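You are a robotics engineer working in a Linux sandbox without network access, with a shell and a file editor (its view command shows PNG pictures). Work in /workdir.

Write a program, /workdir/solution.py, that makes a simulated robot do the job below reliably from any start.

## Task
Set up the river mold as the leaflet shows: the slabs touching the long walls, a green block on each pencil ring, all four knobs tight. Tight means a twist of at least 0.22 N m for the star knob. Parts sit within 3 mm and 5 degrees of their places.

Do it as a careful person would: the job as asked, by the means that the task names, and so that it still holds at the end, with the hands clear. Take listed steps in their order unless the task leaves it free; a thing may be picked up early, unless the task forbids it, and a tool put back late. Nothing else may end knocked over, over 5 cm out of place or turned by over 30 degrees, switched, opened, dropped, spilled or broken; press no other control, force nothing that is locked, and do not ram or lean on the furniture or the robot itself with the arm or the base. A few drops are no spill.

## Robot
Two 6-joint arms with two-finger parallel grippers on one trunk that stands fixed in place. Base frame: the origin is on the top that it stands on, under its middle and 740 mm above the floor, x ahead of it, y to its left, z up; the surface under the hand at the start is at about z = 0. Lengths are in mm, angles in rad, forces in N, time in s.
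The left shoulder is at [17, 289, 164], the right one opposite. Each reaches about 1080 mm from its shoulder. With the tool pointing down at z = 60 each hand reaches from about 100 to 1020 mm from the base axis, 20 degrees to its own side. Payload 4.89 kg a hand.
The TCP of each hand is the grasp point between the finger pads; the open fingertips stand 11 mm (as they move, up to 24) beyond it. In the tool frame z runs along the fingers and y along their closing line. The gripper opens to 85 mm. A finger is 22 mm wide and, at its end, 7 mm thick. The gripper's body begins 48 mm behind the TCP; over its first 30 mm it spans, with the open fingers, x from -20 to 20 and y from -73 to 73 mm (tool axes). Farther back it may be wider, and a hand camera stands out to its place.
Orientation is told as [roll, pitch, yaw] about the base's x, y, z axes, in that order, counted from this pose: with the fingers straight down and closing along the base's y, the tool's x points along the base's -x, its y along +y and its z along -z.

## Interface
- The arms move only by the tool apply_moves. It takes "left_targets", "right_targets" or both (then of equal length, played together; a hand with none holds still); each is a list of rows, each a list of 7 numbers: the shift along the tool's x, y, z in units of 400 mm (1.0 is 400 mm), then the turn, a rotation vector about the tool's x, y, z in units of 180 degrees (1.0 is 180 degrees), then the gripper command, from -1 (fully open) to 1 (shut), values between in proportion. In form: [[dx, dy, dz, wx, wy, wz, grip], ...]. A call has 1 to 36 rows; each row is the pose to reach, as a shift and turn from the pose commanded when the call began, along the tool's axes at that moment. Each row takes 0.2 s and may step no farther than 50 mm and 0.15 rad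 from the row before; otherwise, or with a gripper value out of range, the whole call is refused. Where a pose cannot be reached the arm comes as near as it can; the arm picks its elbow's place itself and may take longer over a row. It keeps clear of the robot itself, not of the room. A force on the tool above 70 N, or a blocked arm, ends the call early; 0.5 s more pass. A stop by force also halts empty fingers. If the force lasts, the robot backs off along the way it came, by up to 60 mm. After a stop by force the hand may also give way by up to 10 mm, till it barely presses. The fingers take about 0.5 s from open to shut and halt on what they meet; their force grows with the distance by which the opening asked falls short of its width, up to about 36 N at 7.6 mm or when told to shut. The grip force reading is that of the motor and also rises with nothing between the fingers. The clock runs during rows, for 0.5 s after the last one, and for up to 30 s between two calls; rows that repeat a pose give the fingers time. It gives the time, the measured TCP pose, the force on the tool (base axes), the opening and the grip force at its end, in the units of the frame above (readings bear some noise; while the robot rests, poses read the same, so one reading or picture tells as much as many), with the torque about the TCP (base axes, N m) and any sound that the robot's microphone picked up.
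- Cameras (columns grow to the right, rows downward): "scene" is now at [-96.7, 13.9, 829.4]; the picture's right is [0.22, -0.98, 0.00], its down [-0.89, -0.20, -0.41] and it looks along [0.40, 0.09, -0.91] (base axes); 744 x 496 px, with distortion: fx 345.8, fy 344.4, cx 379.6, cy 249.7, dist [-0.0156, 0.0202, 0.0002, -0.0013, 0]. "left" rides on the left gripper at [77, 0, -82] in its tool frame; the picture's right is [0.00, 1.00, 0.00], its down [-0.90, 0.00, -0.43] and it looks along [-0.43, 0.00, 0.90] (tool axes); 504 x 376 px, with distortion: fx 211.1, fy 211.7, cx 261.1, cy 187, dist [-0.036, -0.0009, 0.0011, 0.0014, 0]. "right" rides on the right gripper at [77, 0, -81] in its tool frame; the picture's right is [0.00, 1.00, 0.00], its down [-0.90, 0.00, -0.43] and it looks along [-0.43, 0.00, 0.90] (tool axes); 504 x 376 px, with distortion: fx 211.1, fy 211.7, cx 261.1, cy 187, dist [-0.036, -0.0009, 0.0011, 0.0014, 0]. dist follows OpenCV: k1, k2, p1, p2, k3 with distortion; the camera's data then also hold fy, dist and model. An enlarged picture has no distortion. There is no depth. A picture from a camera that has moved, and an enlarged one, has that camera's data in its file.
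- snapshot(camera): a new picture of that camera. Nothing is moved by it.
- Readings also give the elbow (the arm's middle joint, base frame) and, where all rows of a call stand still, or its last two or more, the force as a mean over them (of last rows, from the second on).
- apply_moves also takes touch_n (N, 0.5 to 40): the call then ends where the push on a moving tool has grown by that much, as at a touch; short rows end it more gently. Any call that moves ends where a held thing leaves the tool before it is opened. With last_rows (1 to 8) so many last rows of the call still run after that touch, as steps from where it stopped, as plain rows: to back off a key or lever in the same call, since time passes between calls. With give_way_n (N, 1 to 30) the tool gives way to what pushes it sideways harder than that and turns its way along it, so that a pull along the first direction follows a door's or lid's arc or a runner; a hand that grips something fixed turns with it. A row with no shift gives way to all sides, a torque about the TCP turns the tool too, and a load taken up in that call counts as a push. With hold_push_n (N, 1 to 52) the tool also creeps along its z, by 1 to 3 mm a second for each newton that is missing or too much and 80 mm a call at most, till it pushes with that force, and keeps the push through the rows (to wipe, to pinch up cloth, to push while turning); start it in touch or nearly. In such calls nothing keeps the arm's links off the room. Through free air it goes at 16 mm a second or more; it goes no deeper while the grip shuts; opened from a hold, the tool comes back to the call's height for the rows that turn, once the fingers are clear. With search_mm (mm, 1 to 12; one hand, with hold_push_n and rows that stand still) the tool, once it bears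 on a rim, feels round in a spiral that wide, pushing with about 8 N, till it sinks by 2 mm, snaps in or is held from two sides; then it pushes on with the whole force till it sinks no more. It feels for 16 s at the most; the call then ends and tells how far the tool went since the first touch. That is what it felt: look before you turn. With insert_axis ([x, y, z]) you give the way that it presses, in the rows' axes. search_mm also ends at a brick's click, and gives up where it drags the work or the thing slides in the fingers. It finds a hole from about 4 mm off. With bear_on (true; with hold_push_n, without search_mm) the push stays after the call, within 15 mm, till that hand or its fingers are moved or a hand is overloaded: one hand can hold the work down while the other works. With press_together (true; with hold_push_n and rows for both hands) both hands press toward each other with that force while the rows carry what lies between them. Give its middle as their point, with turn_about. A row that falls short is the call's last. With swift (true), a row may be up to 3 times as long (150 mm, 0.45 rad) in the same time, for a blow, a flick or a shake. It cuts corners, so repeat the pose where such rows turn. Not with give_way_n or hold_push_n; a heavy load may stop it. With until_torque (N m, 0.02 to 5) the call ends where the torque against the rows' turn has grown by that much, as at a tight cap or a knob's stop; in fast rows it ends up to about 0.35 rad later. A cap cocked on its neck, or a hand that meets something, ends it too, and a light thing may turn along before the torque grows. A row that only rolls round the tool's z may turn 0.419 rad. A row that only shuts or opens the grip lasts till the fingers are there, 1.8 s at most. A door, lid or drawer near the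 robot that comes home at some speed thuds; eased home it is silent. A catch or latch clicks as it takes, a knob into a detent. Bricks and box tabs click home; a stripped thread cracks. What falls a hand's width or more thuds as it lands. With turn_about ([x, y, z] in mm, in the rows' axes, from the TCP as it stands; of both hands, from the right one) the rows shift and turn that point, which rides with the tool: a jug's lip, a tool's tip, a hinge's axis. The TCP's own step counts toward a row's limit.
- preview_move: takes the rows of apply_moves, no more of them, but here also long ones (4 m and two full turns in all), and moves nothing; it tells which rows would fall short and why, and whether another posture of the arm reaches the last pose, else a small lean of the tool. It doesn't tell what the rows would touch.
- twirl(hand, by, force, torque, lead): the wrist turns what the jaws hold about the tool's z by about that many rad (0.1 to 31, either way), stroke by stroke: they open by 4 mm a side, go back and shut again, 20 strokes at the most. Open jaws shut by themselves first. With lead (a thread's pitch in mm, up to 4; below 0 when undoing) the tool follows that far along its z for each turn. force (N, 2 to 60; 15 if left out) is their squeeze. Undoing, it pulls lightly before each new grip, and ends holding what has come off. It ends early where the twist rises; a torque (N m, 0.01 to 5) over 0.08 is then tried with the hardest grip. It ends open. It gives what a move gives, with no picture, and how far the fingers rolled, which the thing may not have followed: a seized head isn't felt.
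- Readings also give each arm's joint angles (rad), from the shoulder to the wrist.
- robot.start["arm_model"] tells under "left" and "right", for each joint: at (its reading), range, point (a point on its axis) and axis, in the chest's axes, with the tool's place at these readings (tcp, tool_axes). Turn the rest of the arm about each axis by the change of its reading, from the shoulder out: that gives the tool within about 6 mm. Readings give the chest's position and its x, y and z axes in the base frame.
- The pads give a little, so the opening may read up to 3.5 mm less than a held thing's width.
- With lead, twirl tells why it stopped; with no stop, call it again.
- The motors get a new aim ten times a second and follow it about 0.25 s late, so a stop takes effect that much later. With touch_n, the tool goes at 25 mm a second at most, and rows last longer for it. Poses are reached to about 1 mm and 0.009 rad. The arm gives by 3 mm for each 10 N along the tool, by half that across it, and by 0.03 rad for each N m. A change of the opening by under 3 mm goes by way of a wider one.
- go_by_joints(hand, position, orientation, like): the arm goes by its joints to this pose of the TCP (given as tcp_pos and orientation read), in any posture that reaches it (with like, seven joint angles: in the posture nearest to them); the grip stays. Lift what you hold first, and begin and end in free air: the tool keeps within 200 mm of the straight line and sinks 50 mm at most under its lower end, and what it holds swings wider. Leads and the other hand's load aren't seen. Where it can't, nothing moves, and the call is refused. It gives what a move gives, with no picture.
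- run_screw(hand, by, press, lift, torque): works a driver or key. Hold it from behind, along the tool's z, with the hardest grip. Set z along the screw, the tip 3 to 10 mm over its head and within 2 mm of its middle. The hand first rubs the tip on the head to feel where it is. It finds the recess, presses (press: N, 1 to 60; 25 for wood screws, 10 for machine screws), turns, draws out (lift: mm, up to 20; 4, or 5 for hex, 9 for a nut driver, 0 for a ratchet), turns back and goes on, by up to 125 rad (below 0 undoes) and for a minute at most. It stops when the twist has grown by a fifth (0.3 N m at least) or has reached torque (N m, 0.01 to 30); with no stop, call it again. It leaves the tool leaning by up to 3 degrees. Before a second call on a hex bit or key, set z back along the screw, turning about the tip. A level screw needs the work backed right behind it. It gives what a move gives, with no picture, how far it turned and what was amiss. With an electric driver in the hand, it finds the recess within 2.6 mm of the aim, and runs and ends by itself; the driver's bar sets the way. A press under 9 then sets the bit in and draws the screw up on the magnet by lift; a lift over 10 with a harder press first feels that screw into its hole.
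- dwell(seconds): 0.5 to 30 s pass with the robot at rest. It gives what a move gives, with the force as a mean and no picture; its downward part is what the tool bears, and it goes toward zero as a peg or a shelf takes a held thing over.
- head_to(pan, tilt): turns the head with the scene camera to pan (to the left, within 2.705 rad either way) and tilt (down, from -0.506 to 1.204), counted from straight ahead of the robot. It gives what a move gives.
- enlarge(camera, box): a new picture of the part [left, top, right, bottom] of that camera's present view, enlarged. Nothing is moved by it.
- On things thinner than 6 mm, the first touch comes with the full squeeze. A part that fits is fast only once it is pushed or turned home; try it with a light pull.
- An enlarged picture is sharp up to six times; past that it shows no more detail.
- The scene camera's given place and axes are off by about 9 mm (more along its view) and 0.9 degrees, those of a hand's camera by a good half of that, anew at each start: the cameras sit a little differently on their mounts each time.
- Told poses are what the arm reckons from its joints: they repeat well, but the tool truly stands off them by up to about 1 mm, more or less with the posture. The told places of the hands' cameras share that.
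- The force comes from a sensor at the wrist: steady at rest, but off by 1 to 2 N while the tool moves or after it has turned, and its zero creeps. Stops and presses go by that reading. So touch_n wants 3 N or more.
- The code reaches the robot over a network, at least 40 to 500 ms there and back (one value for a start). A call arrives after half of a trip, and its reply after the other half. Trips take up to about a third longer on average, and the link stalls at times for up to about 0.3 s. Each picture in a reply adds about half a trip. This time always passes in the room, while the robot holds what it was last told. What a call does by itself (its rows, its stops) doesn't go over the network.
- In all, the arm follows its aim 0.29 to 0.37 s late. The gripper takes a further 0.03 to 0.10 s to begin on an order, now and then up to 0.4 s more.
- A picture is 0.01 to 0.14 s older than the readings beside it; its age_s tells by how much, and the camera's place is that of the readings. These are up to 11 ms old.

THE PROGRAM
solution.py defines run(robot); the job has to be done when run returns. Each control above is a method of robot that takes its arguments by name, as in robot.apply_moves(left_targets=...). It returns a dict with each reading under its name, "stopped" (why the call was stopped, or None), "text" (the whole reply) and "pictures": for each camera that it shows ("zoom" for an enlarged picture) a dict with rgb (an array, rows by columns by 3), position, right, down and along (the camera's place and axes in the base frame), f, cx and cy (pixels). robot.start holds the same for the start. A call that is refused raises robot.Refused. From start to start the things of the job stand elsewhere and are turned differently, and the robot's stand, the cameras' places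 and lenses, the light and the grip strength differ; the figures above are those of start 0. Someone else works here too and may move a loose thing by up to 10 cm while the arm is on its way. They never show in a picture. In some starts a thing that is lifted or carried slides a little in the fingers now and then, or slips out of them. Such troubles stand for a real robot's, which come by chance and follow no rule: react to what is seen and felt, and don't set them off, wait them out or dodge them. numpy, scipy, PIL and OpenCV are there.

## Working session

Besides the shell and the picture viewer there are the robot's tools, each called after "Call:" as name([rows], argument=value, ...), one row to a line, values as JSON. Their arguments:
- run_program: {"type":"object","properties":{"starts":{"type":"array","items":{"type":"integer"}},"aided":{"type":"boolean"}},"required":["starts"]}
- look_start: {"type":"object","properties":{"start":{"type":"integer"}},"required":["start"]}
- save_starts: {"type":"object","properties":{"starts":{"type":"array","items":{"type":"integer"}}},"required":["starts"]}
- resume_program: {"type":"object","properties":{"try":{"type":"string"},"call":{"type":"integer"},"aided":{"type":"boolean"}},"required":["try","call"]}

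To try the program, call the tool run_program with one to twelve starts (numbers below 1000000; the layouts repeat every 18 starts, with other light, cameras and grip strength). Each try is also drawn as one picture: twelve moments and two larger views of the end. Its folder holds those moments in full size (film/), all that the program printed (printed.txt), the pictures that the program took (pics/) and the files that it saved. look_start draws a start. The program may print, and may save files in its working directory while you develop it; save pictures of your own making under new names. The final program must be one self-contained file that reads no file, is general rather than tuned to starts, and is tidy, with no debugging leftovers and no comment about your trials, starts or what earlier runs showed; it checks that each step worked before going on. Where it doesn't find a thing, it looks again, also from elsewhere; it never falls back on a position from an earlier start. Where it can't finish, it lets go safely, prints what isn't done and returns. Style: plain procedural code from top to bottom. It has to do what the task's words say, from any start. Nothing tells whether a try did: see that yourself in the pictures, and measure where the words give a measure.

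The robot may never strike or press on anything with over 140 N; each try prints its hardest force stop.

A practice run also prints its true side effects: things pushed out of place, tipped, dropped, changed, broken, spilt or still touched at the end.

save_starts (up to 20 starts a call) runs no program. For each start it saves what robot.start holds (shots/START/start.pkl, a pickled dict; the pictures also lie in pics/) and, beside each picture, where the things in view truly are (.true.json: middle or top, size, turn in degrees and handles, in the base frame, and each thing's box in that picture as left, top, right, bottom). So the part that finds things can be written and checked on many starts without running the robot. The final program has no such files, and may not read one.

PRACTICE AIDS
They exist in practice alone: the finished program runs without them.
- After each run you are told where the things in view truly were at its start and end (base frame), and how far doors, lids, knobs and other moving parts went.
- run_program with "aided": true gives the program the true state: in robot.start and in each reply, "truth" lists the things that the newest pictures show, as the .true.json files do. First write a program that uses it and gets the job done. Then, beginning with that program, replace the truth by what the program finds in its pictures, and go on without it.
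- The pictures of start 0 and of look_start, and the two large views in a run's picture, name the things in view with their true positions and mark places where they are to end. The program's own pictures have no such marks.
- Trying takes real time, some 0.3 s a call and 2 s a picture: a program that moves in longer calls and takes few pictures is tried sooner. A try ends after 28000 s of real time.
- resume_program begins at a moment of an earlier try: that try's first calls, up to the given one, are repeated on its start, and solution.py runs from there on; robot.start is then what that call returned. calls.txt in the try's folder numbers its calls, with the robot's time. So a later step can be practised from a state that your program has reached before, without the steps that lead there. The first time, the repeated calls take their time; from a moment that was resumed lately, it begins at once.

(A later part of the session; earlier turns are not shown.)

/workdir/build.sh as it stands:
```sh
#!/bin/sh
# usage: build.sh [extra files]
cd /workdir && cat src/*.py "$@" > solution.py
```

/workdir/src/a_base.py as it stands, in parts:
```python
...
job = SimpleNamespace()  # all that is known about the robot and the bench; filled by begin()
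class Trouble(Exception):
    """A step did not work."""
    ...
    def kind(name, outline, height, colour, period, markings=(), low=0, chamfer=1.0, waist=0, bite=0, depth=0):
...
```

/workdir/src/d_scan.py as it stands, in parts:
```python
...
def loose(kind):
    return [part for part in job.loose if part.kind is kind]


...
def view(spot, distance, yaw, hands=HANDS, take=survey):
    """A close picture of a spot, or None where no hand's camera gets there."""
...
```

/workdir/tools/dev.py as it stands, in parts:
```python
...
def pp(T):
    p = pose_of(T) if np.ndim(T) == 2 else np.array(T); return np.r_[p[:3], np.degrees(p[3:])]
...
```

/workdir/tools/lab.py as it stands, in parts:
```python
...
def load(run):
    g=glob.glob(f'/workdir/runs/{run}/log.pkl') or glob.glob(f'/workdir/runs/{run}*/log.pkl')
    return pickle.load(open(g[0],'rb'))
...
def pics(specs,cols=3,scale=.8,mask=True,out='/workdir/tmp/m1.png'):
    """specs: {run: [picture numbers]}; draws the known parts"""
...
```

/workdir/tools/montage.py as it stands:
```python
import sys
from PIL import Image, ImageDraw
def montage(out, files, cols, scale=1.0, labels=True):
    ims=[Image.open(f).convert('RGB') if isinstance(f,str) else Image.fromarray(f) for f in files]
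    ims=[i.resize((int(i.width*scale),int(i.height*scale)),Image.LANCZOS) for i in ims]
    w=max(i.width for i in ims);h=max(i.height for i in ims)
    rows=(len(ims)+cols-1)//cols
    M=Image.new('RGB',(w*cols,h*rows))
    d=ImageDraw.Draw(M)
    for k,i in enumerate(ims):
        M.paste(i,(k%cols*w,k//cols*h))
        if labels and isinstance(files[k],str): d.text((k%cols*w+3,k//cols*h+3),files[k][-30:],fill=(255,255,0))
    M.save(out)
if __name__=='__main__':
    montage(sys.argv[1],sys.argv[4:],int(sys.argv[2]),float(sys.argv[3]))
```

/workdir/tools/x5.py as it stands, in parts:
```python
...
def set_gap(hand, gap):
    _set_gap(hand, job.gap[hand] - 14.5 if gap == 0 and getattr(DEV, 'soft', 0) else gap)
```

Call:
run_program(starts=[101,103,39,47,105], aided=true)

```text
start 101: the program ran to its end; ended at 567 s after 291 calls; force stops 0; side effects: none; picture: runs/022_start101/film.png
truly, at the start (base frame, mm): walnut slab middle [353.0, 314.0, 10.0], turned 3.0 degrees; long wall middle [375.0, 474.0, 22.0], turned 0.0 degrees; short wall middle [430.0, -110.0, 22.0], turned -93.0 degrees; clamp bar middle [385.0, -256.0, 7.0], turned -86.0 degrees; walnut slab middle [395.0, 410.0, 10.0], turned 0.0 degrees; long wall middle [419.0, 565.0, 22.0], turned 15.0 degrees; short wall middle [400.0, -196.0, 22.0], turned -90.0 degrees; clamp bar middle [450.0, -395.0, 7.0], turned 132.0 degrees; hold-down block middle [239.0, -287.0, 12.0], turned 34.0 degrees; hold-down block middle [151.0, 1.0, 12.0], turned 6.0 degrees; hold-down block middle [103.0, -219.0, 12.0], turned 37.0 degrees; hold-down block middle [420.0, -154.0, 12.0], turned 171.0 degrees; star knob middle [276.0, -131.0, 10.0], turned -77.0 degrees; star knob middle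 [89.0, -32.0, 10.0], turned 38.0 degrees; star knob middle [309.0, -347.0, 10.0], turned 103.0 degrees; leaflet middle [632.0, 113.0, 133.0], turned -92.0 degrees
truly, at the end (base frame, mm): walnut slab middle [354.0, 331.0, 10.0], turned -5.0 degrees; long wall middle [375.0, 474.0, 22.0], turned 0.0 degrees; short wall middle [430.0, -110.0, 22.0], turned -93.0 degrees; clamp bar middle [385.0, -256.0, 7.0], turned -86.0 degrees; walnut slab middle [395.0, 410.0, 10.0], turned 0.0 degrees; long wall middle [419.0, 565.0, 22.0], turned 15.0 degrees; short wall middle [400.0, -196.0, 22.0], turned -90.0 degrees; clamp bar middle [450.0, -395.0, 7.0], turned 132.0 degrees; hold-down block middle [239.0, -287.0, 12.0], turned 34.0 degrees; hold-down block middle [151.0, 1.0, 12.0], turned 6.0 degrees; hold-down block middle [103.0, -219.0, 12.0], turned 37.0 degrees; hold-down block middle [420.0, -154.0, 12.0], turned 171.0 degrees; star knob middle [276.0, -131.0, 10.0], turned -77.0 degrees; star knob middle [89.0, -32.0, 10.0], turned 38.0 degrees; star knob middle [309.0, -347.0, 10.0], turned 103.0 degrees; leaflet middle [632.0, 113.0, 133.0], turned -92.0 degrees
real 787 cpu 39 pictures 87
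   .291 t=566.7 l  [382.  336.4  55.3   0.   -0.1  -4.6] F [0.8, 0.3, -0.3] T [-0.03, 0.13, -0.02] w 52.8

start 103: the program ran to its end; ended at 512 s after 281 calls; force stops 0; side effects: none; picture: runs/022_start103/film.png
truly, at the start (base frame, mm): walnut slab middle [345.0, 314.0, 10.0], turned 4.0 degrees; long wall middle [342.0, 480.0, 22.0], turned 2.0 degrees; short wall middle [473.0, -424.0, 22.0], turned -103.0 degrees; clamp bar middle [384.0, -273.0, 7.0], turned 76.0 degrees; walnut slab middle [422.0, 411.0, 10.0], turned 2.0 degrees; long wall middle [323.0, 601.0, 22.0], turned -6.0 degrees; short wall middle [427.0, -114.0, 22.0], turned 114.0 degrees; clamp bar middle [367.0, -355.0, 7.0], turned 94.0 degrees; hold-down block middle [142.0, -66.0, 12.0], turned -42.0 degrees; hold-down block middle [145.0, 2.0, 12.0], turned 51.0 degrees; hold-down block middle [474.0, -192.0, 12.0], turned 144.0 degrees; hold-down block middle [273.0, -183.0, 12.0], turned -77.0 degrees; star knob middle [96.0, -264.0, 10.0], turned -29.0 degrees; star knob middle [238.0, -111.0, 10.0], turned -66.0 degrees; star knob middle [176.0, -176.0, 10.0], turned 42.0 degrees; star knob middle [320.0, -430.0, 10.0], turned 7.0 degrees
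truly, at the end (base frame, mm): walnut slab middle [350.0, 327.0, 10.0], turned -3.0 degrees; long wall middle [342.0, 480.0, 22.0], turned 2.0 degrees; short wall middle [473.0, -424.0, 22.0], turned -103.0 degrees; clamp bar middle [384.0, -273.0, 7.0], turned 76.0 degrees; walnut slab middle [422.0, 411.0, 10.0], turned 2.0 degrees; long wall middle [323.0, 601.0, 22.0], turned -6.0 degrees; short wall middle [427.0, -114.0, 22.0], turned 114.0 degrees; clamp bar middle [367.0, -355.0, 7.0], turned 94.0 degrees; hold-down block middle [142.0, -66.0, 12.0], turned -42.0 degrees; hold-down block middle [145.0, 2.0, 12.0], turned 51.0 degrees; hold-down block middle [474.0, -192.0, 12.0], turned 144.0 degrees; hold-down block middle [273.0, -183.0, 12.0], turned -77.0 degrees; star knob middle [96.0, -264.0, 10.0], turned -29.0 degrees; star knob middle [238.0, -111.0, 10.0], turned -66.0 degrees; star knob middle [176.0, -176.0, 10.0], turned 42.0 degrees; star knob middle [320.0, -430.0, 10.0], turned 7.0 degrees
real 695 cpu 40 pictures 87
   .281 t=512.0 l  [450.5 420.1  56.8  -0.1   0.    1.4] F [-0.3, 0.4, -0.6] T [-0.07, -0.03, -0.02] w 52.7

start 39: the program ran to its end; ended at 597 s after 315 calls; force stops 0; side effects: none; picture: runs/022_start39/film.png
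truly, at the start (base frame, mm): walnut slab middle [373.0, 310.0, 10.0], turned 0.0 degrees; long wall middle [457.0, 506.0, 22.0], turned 9.0 degrees; short wall middle [436.0, -133.0, 22.0], turned -86.0 degrees; clamp bar middle [471.0, -272.0, 7.0], turned -87.0 degrees; walnut slab middle [327.0, 404.0, 10.0], turned -172.0 degrees; long wall middle [381.0, 580.0, 22.0], turned -2.0 degrees; short wall middle [461.0, -203.0, 22.0], turned -104.0 degrees; clamp bar middle [178.0, -315.0, 7.0], turned 84.0 degrees; hold-down block middle [499.0, 38.0, 12.0], turned -69.0 degrees; hold-down block middle [113.0, -142.0, 12.0], turned -19.0 degrees; hold-down block middle [222.0, -118.0, 12.0], turned -67.0 degrees; star knob middle [401.0, -407.0, 10.0], turned 149.0 degrees; star knob middle [328.0, -222.0, 10.0], turned -169.0 degrees; star knob middle [578.0, -338.0, 10.0], turned 78.0 degrees; star knob middle [165.0, -56.0, 10.0], turned 44.0 degrees; leaflet middle [638.0, 102.0, 133.0], turned -92.0 degrees
truly, at the end (base frame, mm): walnut slab middle [374.0, 315.0, 10.0], turned -6.0 degrees; long wall middle [457.0, 506.0, 22.0], turned 9.0 degrees; short wall middle [436.0, -133.0, 22.0], turned -86.0 degrees; clamp bar middle [471.0, -272.0, 7.0], turned -87.0 degrees; walnut slab middle [327.0, 404.0, 10.0], turned -172.0 degrees; long wall middle [381.0, 580.0, 22.0], turned -2.0 degrees; short wall middle [461.0, -203.0, 22.0], turned -104.0 degrees; clamp bar middle [178.0, -315.0, 7.0], turned 84.0 degrees; hold-down block middle [248.0, -413.0, 12.0], turned 163.0 degrees; hold-down block middle [499.0, 38.0, 12.0], turned -69.0 degrees; hold-down block middle [113.0, -142.0, 12.0], turned -19.0 degrees; hold-down block middle [222.0, -118.0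, 12.0], turned -67.0 degrees; star knob middle [401.0, -407.0, 10.0], turned 149.0 degrees; star knob middle [328.0, -222.0, 10.0], turned -169.0 degrees; star knob middle [578.0, -338.0, 10.0], turned 78.0 degrees; star knob middle [165.0, -56.0, 10.0], turned 44.0 degrees
real 827 cpu 38 pictures 98
   .315 t=596.5 l  [403.5 320.2  53.8  -0.2   0.1  -5.1] F [0.3, -0.3, -0.5] T [0.03, 0.03, 0.01] w 52.8

start 47: the program ran to its end; ended at 472 s after 274 calls; force stops 0; side effects: none; picture: runs/022_start47/film.png
truly, at the start (base frame, mm): walnut slab middle [353.0, 314.0, 10.0], turned 3.0 degrees; long wall middle [375.0, 474.0, 22.0], turned 0.0 degrees; short wall middle [430.0, -110.0, 22.0], turned -93.0 degrees; clamp bar middle [385.0, -256.0, 7.0], turned -86.0 degrees; walnut slab middle [395.0, 410.0, 10.0], turned 0.0 degrees; long wall middle [419.0, 565.0, 22.0], turned 15.0 degrees; short wall middle [401.0, -196.0, 22.0], turned -90.0 degrees; clamp bar middle [451.0, -395.0, 7.0], turned 132.0 degrees; hold-down block middle [239.0, -287.0, 12.0], turned 34.0 degrees; hold-down block middle [151.0, 1.0, 12.0], turned 6.0 degrees; hold-down block middle [103.0, -219.0, 12.0], turned 37.0 degrees; hold-down block middle [420.0, -154.0, 12.0], turned 171.0 degrees; star knob middle [276.0, -131.0, 10.0], turned -77.0 degrees; star knob middle [89.0, -32.0, 10.0], turned 38.0 degrees; star knob middle [309.0, -347.0, 10.0], turned 103.0 degrees; leaflet middle [632.0, 113.0, 133.0], turned -92.0 degrees
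truly, at the end (base frame, mm): walnut slab middle [354.0, 323.0, 10.0], turned 1.0 degrees; long wall middle [375.0, 474.0, 22.0], turned 0.0 degrees; short wall middle [430.0, -110.0, 22.0], turned -93.0 degrees; clamp bar middle [385.0, -256.0, 7.0], turned -86.0 degrees; walnut slab middle [395.0, 410.0, 10.0], turned 0.0 degrees; long wall middle [419.0, 565.0, 22.0], turned 15.0 degrees; short wall middle [401.0, -196.0, 22.0], turned -90.0 degrees; clamp bar middle [451.0, -395.0, 7.0], turned 132.0 degrees; hold-down block middle [239.0, -287.0, 12.0], turned 34.0 degrees; hold-down block middle [151.0, 1.0, 12.0], turned 6.0 degrees; hold-down block middle [103.0, -219.0, 12.0], turned 37.0 degrees; hold-down block middle [420.0, -154.0, 12.0], turned 171.0 degrees; star knob middle [276.0, -131.0, 10.0], turned -77.0 degrees; star knob middle [89.0, -32.0, 10.0], turned 38.0 degrees; star knob middle [309.0, -347.0, 10.0], turned 103.0 degrees; leaflet middle [632.0, 113.0, 133.0], turned -92.0 degrees
real 683 cpu 29 pictures 74
   .274 t=472.4 l  [381.8 331.1  54.1   0.2  -0.1   1.6] F [0.1, -0.2, -0.3] T [0.05, 0.0, 0.02] w 53.2

start 105: the program ran to its end; ended at 499 s after 295 calls; force stops 0; side effects: none; picture: runs/022_start105/film.png
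truly, at the start (base frame, mm): walnut slab middle [297.0, 317.0, 10.0], turned -180.0 degrees; long wall middle [323.0, 493.0, 22.0], turned 8.0 degrees; short wall middle [532.0, -208.0, 22.0], turned -83.0 degrees; clamp bar middle [514.0, -306.0, 7.0], turned 83.0 degrees; walnut slab middle [275.0, 402.0, 10.0], turned -2.0 degrees; long wall middle [431.0, 584.0, 22.0], turned -168.0 degrees; short wall middle [291.0, -372.0, 22.0], turned 8.0 degrees; clamp bar middle [242.0, -143.0, 7.0], turned -88.0 degrees; hold-down block middle [236.0, 100.0, 12.0], turned 167.0 degrees; hold-down block middle [184.0, -273.0, 12.0], turned 10.0 degrees; hold-down block middle [411.0, -392.0, 12.0], turned -113.0 degrees; hold-down block middle [316.0, -246.0, 12.0], turned 86.0 degrees; star knob middle [257.0, -212.0, 10.0], turned -8.0 degrees; star knob middle [397.0, -181.0, 10.0], turned -34.0 degrees; star knob middle [160.0, 49.0, 10.0], turned -67.0 degrees; star knob middle [172.0, -337.0, 10.0], turned 81.0 degrees
truly, at the end (base frame, mm): walnut slab middle [318.0, 323.0, 10.0], turned 169.0 degrees; long wall middle [323.0, 493.0, 22.0], turned 8.0 degrees; short wall middle [532.0, -208.0, 22.0], turned -83.0 degrees; clamp bar middle [514.0, -306.0, 7.0], turned 83.0 degrees; walnut slab middle [275.0, 402.0, 10.0], turned -2.0 degrees; long wall middle [431.0, 584.0, 22.0], turned -168.0 degrees; short wall middle [291.0, -372.0, 22.0], turned 8.0 degrees; clamp bar middle [242.0, -143.0, 7.0], turned -88.0 degrees; hold-down block middle [236.0, 100.0, 12.0], turned 167.0 degrees; hold-down block middle [184.0, -273.0, 12.0], turned 10.0 degrees; hold-down block middle [411.0, -392.0, 12.0], turned -113.0 degrees; hold-down block middle [316.0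, -246.0, 12.0], turned 86.0 degrees; star knob middle [257.0, -212.0, 10.0], turned -8.0 degrees; star knob middle [397.0, -181.0, 10.0], turned -34.0 degrees; star knob middle [160.0, 49.0, 10.0], turned -67.0 degrees; leaflet middle [637.0, 56.0, 133.0], turned -93.0 degrees
real 706 cpu 34 pictures 85
   .295 t=498.6 l  [291.2 321.3  56.   -0.2   8.6  -9.8] F [0.1, 0.4, -0.4] T [-0.06, 0.04, -0.01] w 53.2
```

```bash
cd /workdir; ./pr 022 '^VARIANT|^Trace' 100 | sed 's/VARIANT //; s/CHECK_HOLD slab//; s/\[ */[/' | awk '/^==/{printf "\n%s\n",$0;next} /Setback/{printf "%s; ",$0;next} {printf "%s:%.0f,%.0f; ",$1,$3,$4}'
```

```text
== /workdir/runs/022_start101
1:0,0; 2:0,0; 0:0,0; 1:0,0; 2:0,0; 0:0,0; 1:0,0; 2:0,0; 0:0,0; 1:0,0; 2:0,0; 0:0,0; 1 Setback dropped; 2:0,0; 0:0,0; 1:0,0; 2:0,0; 0:0,0; 
== /workdir/runs/022_start103
1:0,0; 2 Setback the slab didn't come up with the hand; 0 Setback something is in the way of the slab; 1 Setback the slab isn't where it was; 2:0,0; 0:0,0; 1:0,0; 2:0,0; 0:0,0; 1:0,0; 2:0,0; 0:0,0; 1:0,0; 2:0,0; 0:0,0; 1:0,0; 2:0,0; 0:0,0; 
== /workdir/runs/022_start105
1:0,0; 2:0,0; 0:0,0; 1:0,0; 2:0,0; 0:0,0; 1:0,0; 2:0,0; 0:0,0; 1:0,0; 2:0,0; 0:0,0; 1:0,0; 2:0,0; 0:0,0; 1:0,0; 2:0,0; 0:0,0; 
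== /workdir/runs/022_start39
2:0,0; 0:0,0; 1:0,0; 2:0,0; 0:0,0; 1:0,0; 2:0,0; 0:0,0; 1:0,0; 2:0,0; 0:0,0; 1:0,0; 2:0,0; 0:0,0; 1:0,0; 2:0,0; 0:0,0; 1:0,0; 
== /workdir/runs/022_start47
0:0,0; 1:0,0; 2:0,0; 0:0,0; 1:0,0; 2:0,0; 0:0,0; 1:0,0; 2:0,0; 0:0,0; 1:0,0; 2:0,0; 0:0,0; 1:0,0; 2:0,0; 0:0,0; 1:0,0; 2:0,0; 
```

```bash
cd /workdir; cat > tools/x6.py <<'EOF'


# recovery test: lets go of parts early in some carries
DICE = []; DROP = [None]
_fetch = fetch
def fetch(kind, target):
    if not DICE: DICE.append(np.random.default_rng(int(abs(job.fix['left'][0]) * 1e4)))
    grip = _fetch(kind, target)
    if grip.final and job.setbacks < 2 and DICE[0].random() < 0.45:
        DROP[0] = DICE[0].choice([4, 5, 5, 6, 6, 7, 7, 8, 9, 10, 12])
    return grip
_play, _rows_for = play, rows_for
def rows_for(hand, path):
    rows = _rows_for(hand, path)
    for row in rows[DROP[0]:] if DROP[0] else []:
        row[6] = 1 - (job.grip[hand].width + 8) / 42.4
    return rows
def play(hand, path, **options):
    if not DROP[0] or len(path) < DROP[0] + 1:
        DROP[0] = None
        return _play(hand, path, **options)
    _play(hand, (path + path[-1:] * 3)[:DROP[0] + 3], **options)
    print('TIP', job.grip[hand].part.kind.name, DROP[0], pp(job.aim[hand])); DROP[0] = None
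    set_gap(hand, 0); job.stopped = 'let go on purpose'
    return False
def tighten(grip, place):
    pass
_set_up = set_up
def set_up(kind, target):
    try:
        _set_up(kind, target)
    except Trouble:
        job.setbacks = 0
        for hand, yaw in (('right', -1.5), ('right', 0), ('right', 1.5), ('left', 0)):
            view(job.plate[:3, 3] + (0, 0, 30), 300, yaw, [hand], take=look)
        raise
_search = search
def search(kinds):
    if getattr(DEV, 'searches', 0) > 1: raise Trouble('given up')
    _search(kinds)
    DEV.searches = getattr(DEV, 'searches', 0) + 1 if any(map(missing, kinds)) and not loose(kinds[0]) else 0
EOF
./build.sh tools/x6.py tools/dev.py; python3 -c "import solution"
```

```text
(no output)
```

Call:
run_program(starts=[54,55,56,58,60,61,62,63], aided=true)

```text
start 54: the program ran to its end; ended at 325 s after 165 calls; force stops 0; side effects: none; picture: runs/023_start54/film.png
truly, at the start (base frame, mm): walnut slab middle [390.0, 302.0, 10.0], turned 173.0 degrees; long wall middle [327.0, 514.0, 22.0], turned 5.0 degrees; short wall middle [519.0, -74.0, 22.0], turned -5.0 degrees; clamp bar middle [428.0, -290.0, 7.0], turned -87.0 degrees; walnut slab middle [404.0, 417.0, 10.0], turned -5.0 degrees; short wall middle [225.0, -88.0, 22.0], turned 178.0 degrees; clamp bar middle [461.0, -228.0, 7.0], turned 94.0 degrees; hold-down block middle [196.0, 98.0, 12.0], turned 43.0 degrees; hold-down block middle [61.0, -174.0, 12.0], turned -98.0 degrees; hold-down block middle [147.0, -72.0, 12.0], turned 17.0 degrees; hold-down block middle [422.0, -126.0, 12.0], turned -45.0 degrees; star knob middle [419.0, -416.0, 10.0], turned -16.0 degrees; star knob middle [254.0, -344.0, 10.0], turned 71.0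 degrees; star knob middle [609.0, -326.0, 10.0], turned 14.0 degrees; star knob middle [285.0, -165.0, 10.0], turned 122.0 degrees; leaflet middle [650.0, 78.0, 133.0], turned -90.0 degrees
truly, at the end (base frame, mm): walnut slab middle [390.0, 302.0, 10.0], turned 173.0 degrees; long wall middle [453.0, 91.0, 40.0], turned -90.0 degrees; short wall middle [515.0, 12.0, 6.0], turned 179.0 degrees; clamp bar middle [428.0, -290.0, 7.0], turned -87.0 degrees; walnut slab middle [404.0, 417.0, 10.0], turned -5.0 degrees; long wall middle [283.0, 91.0, 40.0], turned -90.0 degrees; short wall middle [368.0, 227.0, 40.0], turned -90.0 degrees; clamp bar middle [461.0, -228.0, 7.0], turned 94.0 degrees; hold-down block middle [196.0, 98.0, 12.0], turned 43.0 degrees; hold-down block middle [61.0, -174.0, 12.0], turned -98.0 degrees; hold-down block middle [147.0, -72.0, 12.0], turned 17.0 degrees; hold-down block middle [422.0, -126.0, 12.0], turned -45.0 degrees; star knob middle [419.0, -416.0, 10.0], turned -16.0 degrees; star knob middle [254.0, -344.0, 10.0], turned 71.0 degrees; star knob middle [609.0, -326.0, 10.0], turned 14.0 degrees; star knob middle [285.0, -165.0, 10.0], turned 122.0 degrees
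real 503 cpu 49 pictures 66
Not in place: short wall, slab, slab, block, block, block, block, bar, bar, knob, knob, knob, knob
Setback: no room to grip a short wall
Setback: no room to grip a short wall
Setback: no room to grip a short wall
Setback: no room to grip a short wall
Setback: no room to grip a short wall
Setback: no room to grip a short wall
Setback: no room to grip a short wall
Setback

start 55: the program ran to its end; ended at 405 s after 219 calls; force stops 0; side effects: none; picture: runs/023_start55/film.png
truly, at the start (base frame, mm): walnut slab middle [392.0, 317.0, 10.0], turned 180.0 degrees; long wall middle [378.0, 582.0, 22.0], turned -171.0 degrees; short wall middle [366.0, -126.0, 22.0], turned -73.0 degrees; clamp bar middle [431.0, -441.0, 7.0], turned -86.0 degrees; walnut slab middle [336.0, 419.0, 10.0], turned -4.0 degrees; long wall middle [517.0, 507.0, 22.0], turned 173.0 degrees; short wall middle [202.0, -66.0, 22.0], turned -33.0 degrees; clamp bar middle [508.0, -351.0, 7.0], turned -111.0 degrees; hold-down block middle [279.0, -225.0, 12.0], turned -48.0 degrees; hold-down block middle [489.0, -176.0, 12.0], turned -33.0 degrees; hold-down block middle [222.0, 178.0, 12.0], turned -109.0 degrees; hold-down block middle [424.0, -194.0, 12.0], turned -179.0 degrees; star knob middle [84.0, -122.0, 10.0], turned -38.0 degrees; star knob middle [178.0, -272.0, 10.0], turned -122.0 degrees; star knob middle [289.0, -359.0, 10.0], turned -89.0 degrees; star knob middle [564.0, -182.0, 10.0], turned 22.0 degrees
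truly, at the end (base frame, mm): walnut slab middle [380.0, 287.0, 10.0], turned -180.0 degrees; long wall middle [283.0, 90.0, 40.0], turned 90.0 degrees; short wall middle [369.0, 227.0, 40.0], turned -90.0 degrees; clamp bar middle [431.0, -441.0, 7.0], turned -86.0 degrees; walnut slab middle [412.0, 92.0, 28.0], turned -90.0 degrees; long wall middle [454.0, 90.0, 40.0], turned -90.0 degrees; short wall middle [368.0, -46.0, 40.0], turned -90.0 degrees; clamp bar middle [508.0, -351.0, 7.0], turned -111.0 degrees; hold-down block middle [279.0, -225.0, 12.0], turned -48.0 degrees; hold-down block middle [489.0, -176.0, 12.0], turned -33.0 degrees; hold-down block middle [222.0, 178.0, 12.0], turned -109.0 degrees; hold-down block middle [424.0, -194.0, 12.0], turned -179.0 degrees; star knob middle [84.0, -122.0, 10.0], turned -38.0 degrees; star knob middle [178.0, -272.0, 10.0], turned -122.0 degrees; star knob middle [289.0, -359.0, 10.0], turned -89.0 degrees; star knob middle [564.0, -182.0, 10.0], turned 22.0 degrees
real 609 cpu 54 pictures 93
Not in place: slab, block, block, block, block, bar, bar, knob, knob, knob, knob
Setback: no room to grip a slab
Setback: no room to grip a slab
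Setback: no room to grip a slab
Setback: no room to grip a slab
Setback: no room to grip a slab
Setback: no room to grip a slab
Setback: no room to grip a slab
Setback: no room to grip a slab
Setback: no room to grip a slab
Set

start 56: the program ran to its end; ended at 1092 s after 555 calls; force stops 0; side effects: none; picture: runs/023_start56/film.png
truly, at the start (base frame, mm): walnut slab middle [159.0, 273.0, 10.0], turned 17.0 degrees; long wall middle [425.0, 615.0, 22.0], turned 172.0 degrees; short wall middle [386.0, -98.0, 22.0], turned 79.0 degrees; clamp bar middle [552.0, -252.0, 7.0], turned -76.0 degrees; walnut slab middle [361.0, 394.0, 10.0], turned -1.0 degrees; long wall middle [514.0, 469.0, 22.0], turned 4.0 degrees; short wall middle [345.0, -186.0, 22.0], turned -103.0 degrees; clamp bar middle [349.0, -332.0, 7.0], turned -87.0 degrees; hold-down block middle [195.0, -25.0, 12.0], turned 63.0 degrees; hold-down block middle [231.0, 32.0, 12.0], turned 47.0 degrees; hold-down block middle [226.0, 93.0, 12.0], turned -164.0 degrees; hold-down block middle [492.0, -377.0, 12.0], turned -171.0 degrees; star knob middle [181.0, -94.0, 10.0], turned -148.0 degrees; star knob middle [398.0, -437.0, 10.0], turned 106.0 degrees; star knob middle [305.0, -262.0, 10.0], turned -56.0 degrees; star knob middle [151.0, -224.0, 10.0], turned -119.0 degrees
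truly, at the end (base frame, mm): walnut slab middle [324.0, 89.0, 28.0], turned 90.0 degrees; long wall middle [454.0, 90.0, 40.0], turned -90.0 degrees; short wall middle [369.0, -46.0, 40.0], turned 90.0 degrees; clamp bar middle [368.0, 160.0, 69.0], turned -90.0 degrees; walnut slab middle [412.0, 92.0, 28.0], turned -90.0 degrees; long wall middle [282.0, 90.0, 40.0], turned -90.0 degrees; short wall middle [369.0, 227.0, 40.0], turned -90.0 degrees; clamp bar middle [360.0, -9.0, 69.0], turned -89.0 degrees; hold-down block middle [421.0, 162.0, 50.0], turned 55.0 degrees; hold-down block middle [314.0, 159.0, 50.0], turned 52.0 degrees; hold-down block middle [314.0, 19.0, 50.0], turned -164.0 degrees; hold-down block middle [422.0, 22.0, 50.0], turned -156.0 degrees; star knob middle [181.0, -94.0, 10.0], turned -148.0 degrees; star knob middle [398.0, -437.0, 10.0], turned 106.0 degrees; star knob middle [305.0, -262.0, 10.0], turned -56.0 degrees; star knob middle [151.0, -224.0, 10.0], turned -119.0 degrees
truly, parts that move: brown mailer right inner wall turns from 90 (shut) to 0 (open) degrees: 0 at the start, 0 to 0 on the way, 0 at the end
real 1727 cpu 104 pictures 254
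Not in place: bar, knob, knob, knob, knob
Setback: given up
Setback: given up
Setback: given up
Setback: given up
Setback: given up
Setback: given up
Setback: given up
Setback: given up
Setback: given up
Setback: given up
Setback: given up
Setback: given up
Setback: given up
Setback: given up
Setback: no bar is to be found
Setback: no bar is to be found
Setback: the

start 58: the program ran to its end; ended at 1581 s after 648 calls; force stops 0; side effects: none; picture: runs/023_start58/film.png
truly, at the start (base frame, mm): walnut slab middle [293.0, 304.0, 10.0], turned 5.0 degrees; long wall middle [403.0, 476.0, 22.0], turned -5.0 degrees; short wall middle [466.0, -409.0, 22.0], turned 81.0 degrees; clamp bar middle [485.0, -275.0, 7.0], turned -87.0 degrees; walnut slab middle [373.0, 400.0, 10.0], turned 0.0 degrees; long wall middle [431.0, 585.0, 22.0], turned -20.0 degrees; short wall middle [448.0, -175.0, 22.0], turned -90.0 degrees; clamp bar middle [468.0, -328.0, 7.0], turned -91.0 degrees; hold-down block middle [285.0, -165.0, 12.0], turned -169.0 degrees; hold-down block middle [610.0, -201.0, 12.0], turned 177.0 degrees; hold-down block middle [140.0, 97.0, 12.0], turned -147.0 degrees; hold-down block middle [170.0, 45.0, 12.0], turned 3.0 degrees; star knob middle [423.0, -131.0, 10.0], turned 173.0 degrees; star knob middle [100.0, -169.0, 10.0], turned -78.0 degrees; leaflet middle [615.0, 81.0, 133.0], turned -96.0 degrees
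truly, at the end (base frame, mm): walnut slab middle [293.0, 304.0, 10.0], turned 5.0 degrees; long wall middle [450.0, 313.0, 29.0], turned -62.0 degrees; short wall middle [466.0, -409.0, 22.0], turned 81.0 degrees; clamp bar middle [485.0, -275.0, 7.0], turned -87.0 degrees; walnut slab middle [373.0, 400.0, 10.0], turned 0.0 degrees; long wall middle [452.0, 89.0, 40.0], turned -90.0 degrees; short wall middle [448.0, -175.0, 22.0], turned -90.0 degrees; clamp bar middle [468.0, -328.0, 7.0], turned -91.0 degrees; hold-down block middle [285.0, -165.0, 12.0], turned -169.0 degrees; hold-down block middle [610.0, -201.0, 12.0], turned 177.0 degrees; hold-down block middle [140.0, 97.0, 12.0], turned -147.0 degrees; hold-down block middle [170.0, 45.0, 12.0], turned 3.0 degrees; star knob middle [423.0, -131.0, 10.0], turned 173.0 degrees; star knob middle [207.0, -388.0, 10.0], turned -66.0 degrees; star knob middle [100.0, -169.0, 10.0], turned -78.0 degrees; address label middle [306.0, 832.0, 75.0], turned -90.0 degrees
real 2296 cpu 247 pictures 351
Not in place: long wall, short wall, short wall, slab, slab, block, block, block, block, bar, bar, knob, knob, knob, knob
Setback: given up
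Setback: given up
Setback: given up
Setback: given up
Setback: given up
Setback: given up
Setback: given up
Setback: given up
Setback: given up
Setback: given up
Setback: given up
Setback: given up
Setback: given up
Setback: give

start 60: the program ran to its end; ended at 1283 s after 641 calls; force stops 0; side effects: none; picture: runs/023_start60/film.png
truly, at the start (base frame, mm): walnut slab middle [373.0, 310.0, 10.0], turned 0.0 degrees; long wall middle [455.0, 471.0, 22.0], turned 5.0 degrees; short wall middle [473.0, -97.0, 22.0], turned -85.0 degrees; clamp bar middle [462.0, -269.0, 7.0], turned -90.0 degrees; walnut slab middle [373.0, 400.0, 10.0], turned 0.0 degrees; long wall middle [357.0, 590.0, 22.0], turned -172.0 degrees; short wall middle [534.0, -193.0, 22.0], turned 117.0 degrees; clamp bar middle [584.0, -380.0, 7.0], turned 80.0 degrees; hold-down block middle [314.0, -155.0, 12.0], turned 92.0 degrees; hold-down block middle [111.0, 11.0, 12.0], turned -81.0 degrees; hold-down block middle [286.0, -259.0, 12.0], turned 4.0 degrees; hold-down block middle [184.0, 137.0, 12.0], turned -163.0 degrees; star knob middle [227.0, -156.0, 10.0], turned -150.0 degrees; star knob middle [268.0, -391.0, 10.0], turned 127.0 degrees; star knob middle [382.0, -199.0, 10.0], turned -15.0 degrees; leaflet middle [647.0, 149.0, 133.0], turned -90.0 degrees
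truly, at the end (base frame, mm): walnut slab middle [373.0, 310.0, 10.0], turned 0.0 degrees; long wall middle [405.0, 306.0, 30.0], turned -30.0 degrees; short wall middle [473.0, -97.0, 22.0], turned -85.0 degrees; clamp bar middle [462.0, -269.0, 7.0], turned -90.0 degrees; walnut slab middle [373.0, 400.0, 10.0], turned 0.0 degrees; long wall middle [453.0, 91.0, 40.0], turned -90.0 degrees; short wall middle [534.0, -193.0, 22.0], turned 117.0 degrees; clamp bar middle [584.0, -380.0, 7.0], turned 80.0 degrees; hold-down block middle [314.0, -155.0, 12.0], turned 92.0 degrees; hold-down block middle [111.0, 11.0, 12.0], turned -81.0 degrees; hold-down block middle [286.0, -259.0, 12.0], turned 4.0 degrees; hold-down block middle [184.0, 137.0, 12.0], turned -163.0 degrees; star knob middle [227.0, -156.0, 10.0], turned -150.0 degrees; star knob middle [268.0, -391.0, 10.0], turned 127.0 degrees; star knob middle [382.0, -199.0, 10.0], turned -15.0 degrees; address label middle [306.0, 832.0, 75.0], turned -90.0 degrees
truly, parts that move: brown mailer right inner wall turns from 90 (shut) to 0 (open) degrees: 0 at the start, 0 to 0 on the way, 0 at the end
real 2014 cpu 230 pictures 347
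Not in place: long wall, short wall, short wall, slab, slab, block, block, block, block, bar, bar, knob, knob, knob, knob
Setback: given up
Setback: given up
Setback: given up
Setback: given up
Setback: given up
Setback: given up
Setback: given up
Setback: given up
Setback: given up
Setback: given up
Setback: given up
Setback: given up
Setback: given up
Setback: give

start 61: the program ran to its end; ended at 1669 s after 854 calls; force stops 0; side effects: none; picture: runs/023_start61/film.png
truly, at the start (base frame, mm): walnut slab middle [398.0, 311.0, 10.0], turned -1.0 degrees; short wall middle [166.0, -87.0, 22.0], turned -3.0 degrees; clamp bar middle [490.0, -267.0, 7.0], turned -82.0 degrees; walnut slab middle [383.0, 405.0, 10.0], turned 0.0 degrees; short wall middle [641.0, -154.0, 22.0], turned 65.0 degrees; clamp bar middle [469.0, -333.0, 7.0], turned -88.0 degrees; hold-down block middle [281.0, -151.0, 12.0], turned -109.0 degrees; hold-down block middle [331.0, -271.0, 12.0], turned -144.0 degrees; hold-down block middle [215.0, -186.0, 12.0], turned -5.0 degrees; hold-down block middle [195.0, 102.0, 12.0], turned -100.0 degrees; star knob middle [61.0, -292.0, 10.0], turned -154.0 degrees; star knob middle [68.0, -178.0, 10.0], turned -88.0 degrees; star knob middle [441.0, -137.0, 10.0], turned -126.0 degrees; leaflet middle [647.0, 148.0, 133.0], turned -90.0 degrees
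truly, at the end (base frame, mm): walnut slab middle [398.0, 311.0, 10.0], turned -1.0 degrees; long wall middle [328.0, 309.0, 30.0], turned -16.0 degrees; short wall middle [166.0, -87.0, 22.0], turned -3.0 degrees; clamp bar middle [490.0, -267.0, 7.0], turned -82.0 degrees; walnut slab middle [383.0, 405.0, 10.0], turned 0.0 degrees; long wall middle [453.0, 91.0, 40.0], turned -90.0 degrees; short wall middle [641.0, -154.0, 22.0], turned 65.0 degrees; clamp bar middle [469.0, -333.0, 7.0], turned -88.0 degrees; hold-down block middle [281.0, -151.0, 12.0], turned -109.0 degrees; hold-down block middle [331.0, -271.0, 12.0], turned -144.0 degrees; hold-down block middle [215.0, -186.0, 12.0], turned -5.0 degrees; hold-down block middle [195.0, 102.0, 12.0], turned -100.0 degrees; star knob middle [68.0, -178.0, 10.0], turned -88.0 degrees; star knob middle [441.0, -137.0, 10.0], turned -126.0 degrees; star knob middle [242.0, -391.0, 10.0], turned 145.0 degrees; address label middle [306.0, 832.0, 75.0], turned -90.0 degrees
truly, parts that move: brown mailer right inner wall turns from 90 (shut) to 0 (open) degrees: 0 at the start, 0 to 0 on the way, 0 at the end
real 2635 cpu 333 pictures 487
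Not in place: long wall, short wall, short wall, slab, slab, block, block, block, block, bar, bar, knob, knob, knob, knob
Setback: given up
Setback: given up
Setback: given up
Setback: given up
Setback: given up
Setback: given up
Setback: given up
Setback: no long wall is to be found
Setback: no long wall is to be found
Setback: no long wall is to be found
Setback: n

start 62: the program ran to its end; ended at 885 s after 412 calls; force stops 0; side effects: none; picture: runs/023_start62/film.png
truly, at the start (base frame, mm): walnut slab middle [242.0, 306.0, 10.0], turned 4.0 degrees; long wall middle [339.0, 578.0, 22.0], turned -8.0 degrees; short wall middle [454.0, -130.0, 22.0], turned -93.0 degrees; clamp bar middle [494.0, -279.0, 7.0], turned -84.0 degrees; walnut slab middle [304.0, 412.0, 10.0], turned 1.0 degrees; long wall middle [311.0, 486.0, 22.0], turned -175.0 degrees; short wall middle [445.0, -191.0, 22.0], turned 71.0 degrees; clamp bar middle [469.0, -380.0, 7.0], turned -114.0 degrees; hold-down block middle [228.0, -257.0, 12.0], turned 132.0 degrees; hold-down block middle [217.0, -450.0, 12.0], turned -37.0 degrees; hold-down block middle [227.0, -153.0, 12.0], turned 155.0 degrees; hold-down block middle [227.0, -323.0, 12.0], turned 109.0 degrees; star knob middle [198.0, 78.0, 10.0], turned 177.0 degrees; star knob middle [209.0, -80.0, 10.0], turned -19.0 degrees; star knob middle [129.0, -177.0, 10.0], turned 107.0 degrees; star knob middle [316.0, -252.0, 10.0], turned -132.0 degrees
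truly, at the end (base frame, mm): walnut slab middle [242.0, 306.0, 10.0], turned 4.0 degrees; long wall middle [453.0, 90.0, 40.0], turned -90.0 degrees; short wall middle [454.0, -130.0, 22.0], turned -93.0 degrees; clamp bar middle [494.0, -279.0, 7.0], turned -84.0 degrees; walnut slab middle [304.0, 412.0, 10.0], turned 1.0 degrees; long wall middle [340.0, 407.0, 42.0], turned -159.0 degrees; short wall middle [445.0, -191.0, 22.0], turned 71.0 degrees; clamp bar middle [469.0, -380.0, 7.0], turned -114.0 degrees; hold-down block middle [228.0, -257.0, 12.0], turned 132.0 degrees; hold-down block middle [217.0, -450.0, 12.0], turned -37.0 degrees; hold-down block middle [227.0, -153.0, 12.0], turned 155.0 degrees; hold-down block middle [227.0, -323.0, 12.0], turned 109.0 degrees; star knob middle [198.0, 78.0, 10.0], turned 177.0 degrees; star knob middle [209.0, -80.0, 10.0], turned -19.0 degrees; star knob middle [129.0, -177.0, 10.0], turned 107.0 degrees; star knob middle [316.0, -252.0, 10.0], turned -132.0 degrees
real 1294 cpu 140 pictures 220
Not in place: long wall, short wall, short wall, slab, slab, block, block, block, block, bar, bar, knob, knob, knob, knob
Setback: given up
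Setback: given up
Setback: given up
Setback: given up
Setback: given up
Setback: given up
Setback: given up
Setback: given up
Setback: given up
Setback: given up
Setback: given up
Setback: given up
Setback: given up
Setback: no l

start 63: the program ran to its end; ended at 757 s after 365 calls; force stops 0; side effects: none; picture: runs/023_start63/film.png
truly, at the start (base frame, mm): walnut slab middle [366.0, 307.0, 10.0], turned 1.0 degrees; long wall middle [374.0, 502.0, 22.0], turned -8.0 degrees; short wall middle [411.0, -149.0, 22.0], turned 86.0 degrees; clamp bar middle [498.0, -269.0, 7.0], turned -87.0 degrees; walnut slab middle [340.0, 419.0, 10.0], turned 2.0 degrees; long wall middle [267.0, 620.0, 22.0], turned -8.0 degrees; short wall middle [368.0, -430.0, 22.0], turned 162.0 degrees; clamp bar middle [453.0, -327.0, 7.0], turned -90.0 degrees; hold-down block middle [197.0, 13.0, 12.0], turned -36.0 degrees; hold-down block middle [309.0, -312.0, 12.0], turned -4.0 degrees; hold-down block middle [240.0, -206.0, 12.0], turned -26.0 degrees; hold-down block middle [53.0, -278.0, 12.0], turned -58.0 degrees; star knob middle [369.0, -208.0, 10.0], turned 151.0 degrees; star knob middle [479.0, -458.0, 10.0], turned -164.0 degrees; star knob middle [304.0, -210.0, 10.0], turned 162.0 degrees; star knob middle [533.0, -145.0, 10.0], turned 56.0 degrees
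truly, at the end (base frame, mm): walnut slab middle [366.0, 307.0, 10.0], turned 1.0 degrees; long wall middle [388.0, 424.0, 42.0], turned -23.0 degrees; short wall middle [411.0, -149.0, 22.0], turned 86.0 degrees; clamp bar middle [498.0, -269.0, 7.0], turned -87.0 degrees; walnut slab middle [340.0, 419.0, 10.0], turned 2.0 degrees; long wall middle [452.0, 90.0, 40.0], turned -90.0 degrees; short wall middle [368.0, -430.0, 22.0], turned 162.0 degrees; clamp bar middle [453.0, -327.0, 7.0], turned -90.0 degrees; hold-down block middle [197.0, 13.0, 12.0], turned -36.0 degrees; hold-down block middle [309.0, -312.0, 12.0], turned -4.0 degrees; hold-down block middle [240.0, -206.0, 12.0], turned -26.0 degrees; hold-down block middle [53.0, -278.0, 12.0], turned -58.0 degrees; star knob middle [369.0, -208.0, 10.0], turned 151.0 degrees; star knob middle [479.0, -458.0, 10.0], turned -164.0 degrees; star knob middle [304.0, -210.0, 10.0], turned 162.0 degrees; star knob middle [533.0, -145.0, 10.0], turned 56.0 degrees
truly, parts that move: brown mailer right inner wall turns from 90 (shut) to 0 (open) degrees: 0 at the start, 0 to 0 on the way, 0 at the end
real 1095 cpu 127 pictures 199
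Not in place: long wall, short wall, short wall, slab, slab, block, block, block, block, bar, bar, knob, knob, knob, knob
Setback: given up
Setback: given up
Setback: given up
Setback: given up
Setback: given up
Setback: given up
Setback: given up
Setback: given up
Setback: given up
Setback: given up
Setback: given up
Setback: given up
Setback: given up
Setback: give
```

```bash
cd /workdir; ./ev 023 | grep -v '^INSERT\|^PICK\|on purpose' | cut -c1-100 | awk '/^==/{n=0} n++<14'; cat > tmp/g9.py <<'EOF'
from lab import *
spec={}
for r,k in (('54',-3),('55',-1),('56',-3),('58',-1),('60',-1),('61',-1)):
    L=load('023_start'+r); spec['023_start'+r]=[len(L)+k]
pics(spec,3,.85,mask=False)
EOF
./py tmp/g9.py
```

```text
== /workdir/runs/023_start54
TIP long wall 8 [324 355 169 0 -0 -34]
EXAMINE long wall 1 [335 498 10 90 0 -2]
PUT_DOWN long wall [140 -160 0 0 0 -47]
TIP short wall 6 [451 61 168 0 0 45]
EXAMINE short wall 1 [516 10 6 90 0 89]
     16 Setback: no room to grip a short wall
Stopped: a short wall can't be put in its place
== /workdir/runs/023_start55
Setback: the long wall didn't come up with the hand
EXAMINE long wall 1 [378 584 22 0 -0 8]
TIP slab 7 [383 186 146 0 0 44]
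EXAMINE slab 2 [381 287 10 0 0 -179]
TIP slab 6 [381 260 147 0 0 -43]
EXAMINE slab 1 [354 366 10 0 0 -9]
     16 Setback: no room to grip a slab
Stopped: a slab can't be put in its place
== /workdir/runs/023_start56
TIP long wall 6 [389 277 194 0 7 63]
EXAMINE long wall 1 [457 322 10 90 0 -163]
PUT_DOWN long wall [500 -212 0 0 0 -158]
PUT_DOWN slab [284 382 0 0 0 0]
TIP bar 12 [367 118 148 0 0 0]
      2 Setback: no bar is to be found
     14 Setback: given up
Stopped: a bar can't be put in its place
== /workdir/runs/023_start58
TIP long wall 9 [439 195 169 0 0 -66]
TIP long wall 7 [442 337 170 0 -0 -54]
EXAMINE long wall 1 [443 467 36 7 5 145]
EXAMINE long wall 0 [565 367 10 90 0 26]
PUT_DOWN long wall [390 486 0 0 0 178]
      2 Setback: no long wall is to be found
     14 Setback: given up
Stopped: a long wall can't be put in its place
== /workdir/runs/023_start60
TIP long wall 8 [453 248 199 0 0 -50]
EXAMINE ? ValueError('matmul: Input operand 0 does not have enough dimensions (has 0, gufunc core wi
TIP long wall 5 [385 436 169 0 -0 33]
EXAMINE long wall 1 [356 580 10 90 0 -160]
PUT_DOWN long wall [300 -326 0 0 0 156]
      2 Setback: no long wall is to be found
     14 Setback: given up
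Stopped: a long wall can't be put in its place
== /workdir/runs/023_start61
TIP long wall 8 [384 277 169 0 -0 -44]
EXAMINE long wall 0 [328 308 30 -89 0 164]
EXAMINE long wall 1 [328 308 30 89 0 -15]
      2 Setback: no long wall is to be found
EXAMINE long wall 1 [328 308 30 89 0 -15]
      2 Setback: no long wall is to be found
EXAMINE long wall 0 [328 308 31 88 0 -15]
      2 Setback: no long wall is to be found
EXAMINE long wall 0 [328 308 31 -92 0 -15]
      3 Setback: no long wall is to be found
      7 Setback: given up
Stopped: a long wall can't be put in its place
== /workdir/runs/023_start62
TIP long wall 9 [374 306 300 0 0 43]
EXAMINE long wall 1 [339 407 42 0 -0 21]
      3 Setback: no long wall is to be found
     13 Setback: given up
Stopped: a long wall can't be put in its place
== /workdir/runs/023_start63
TIP long wall 6 [409 315 170 0 0 -44]
      2 Setback: no long wall is to be found
     14 Setback: given up
Stopped: a long wall can't be put in its place
```

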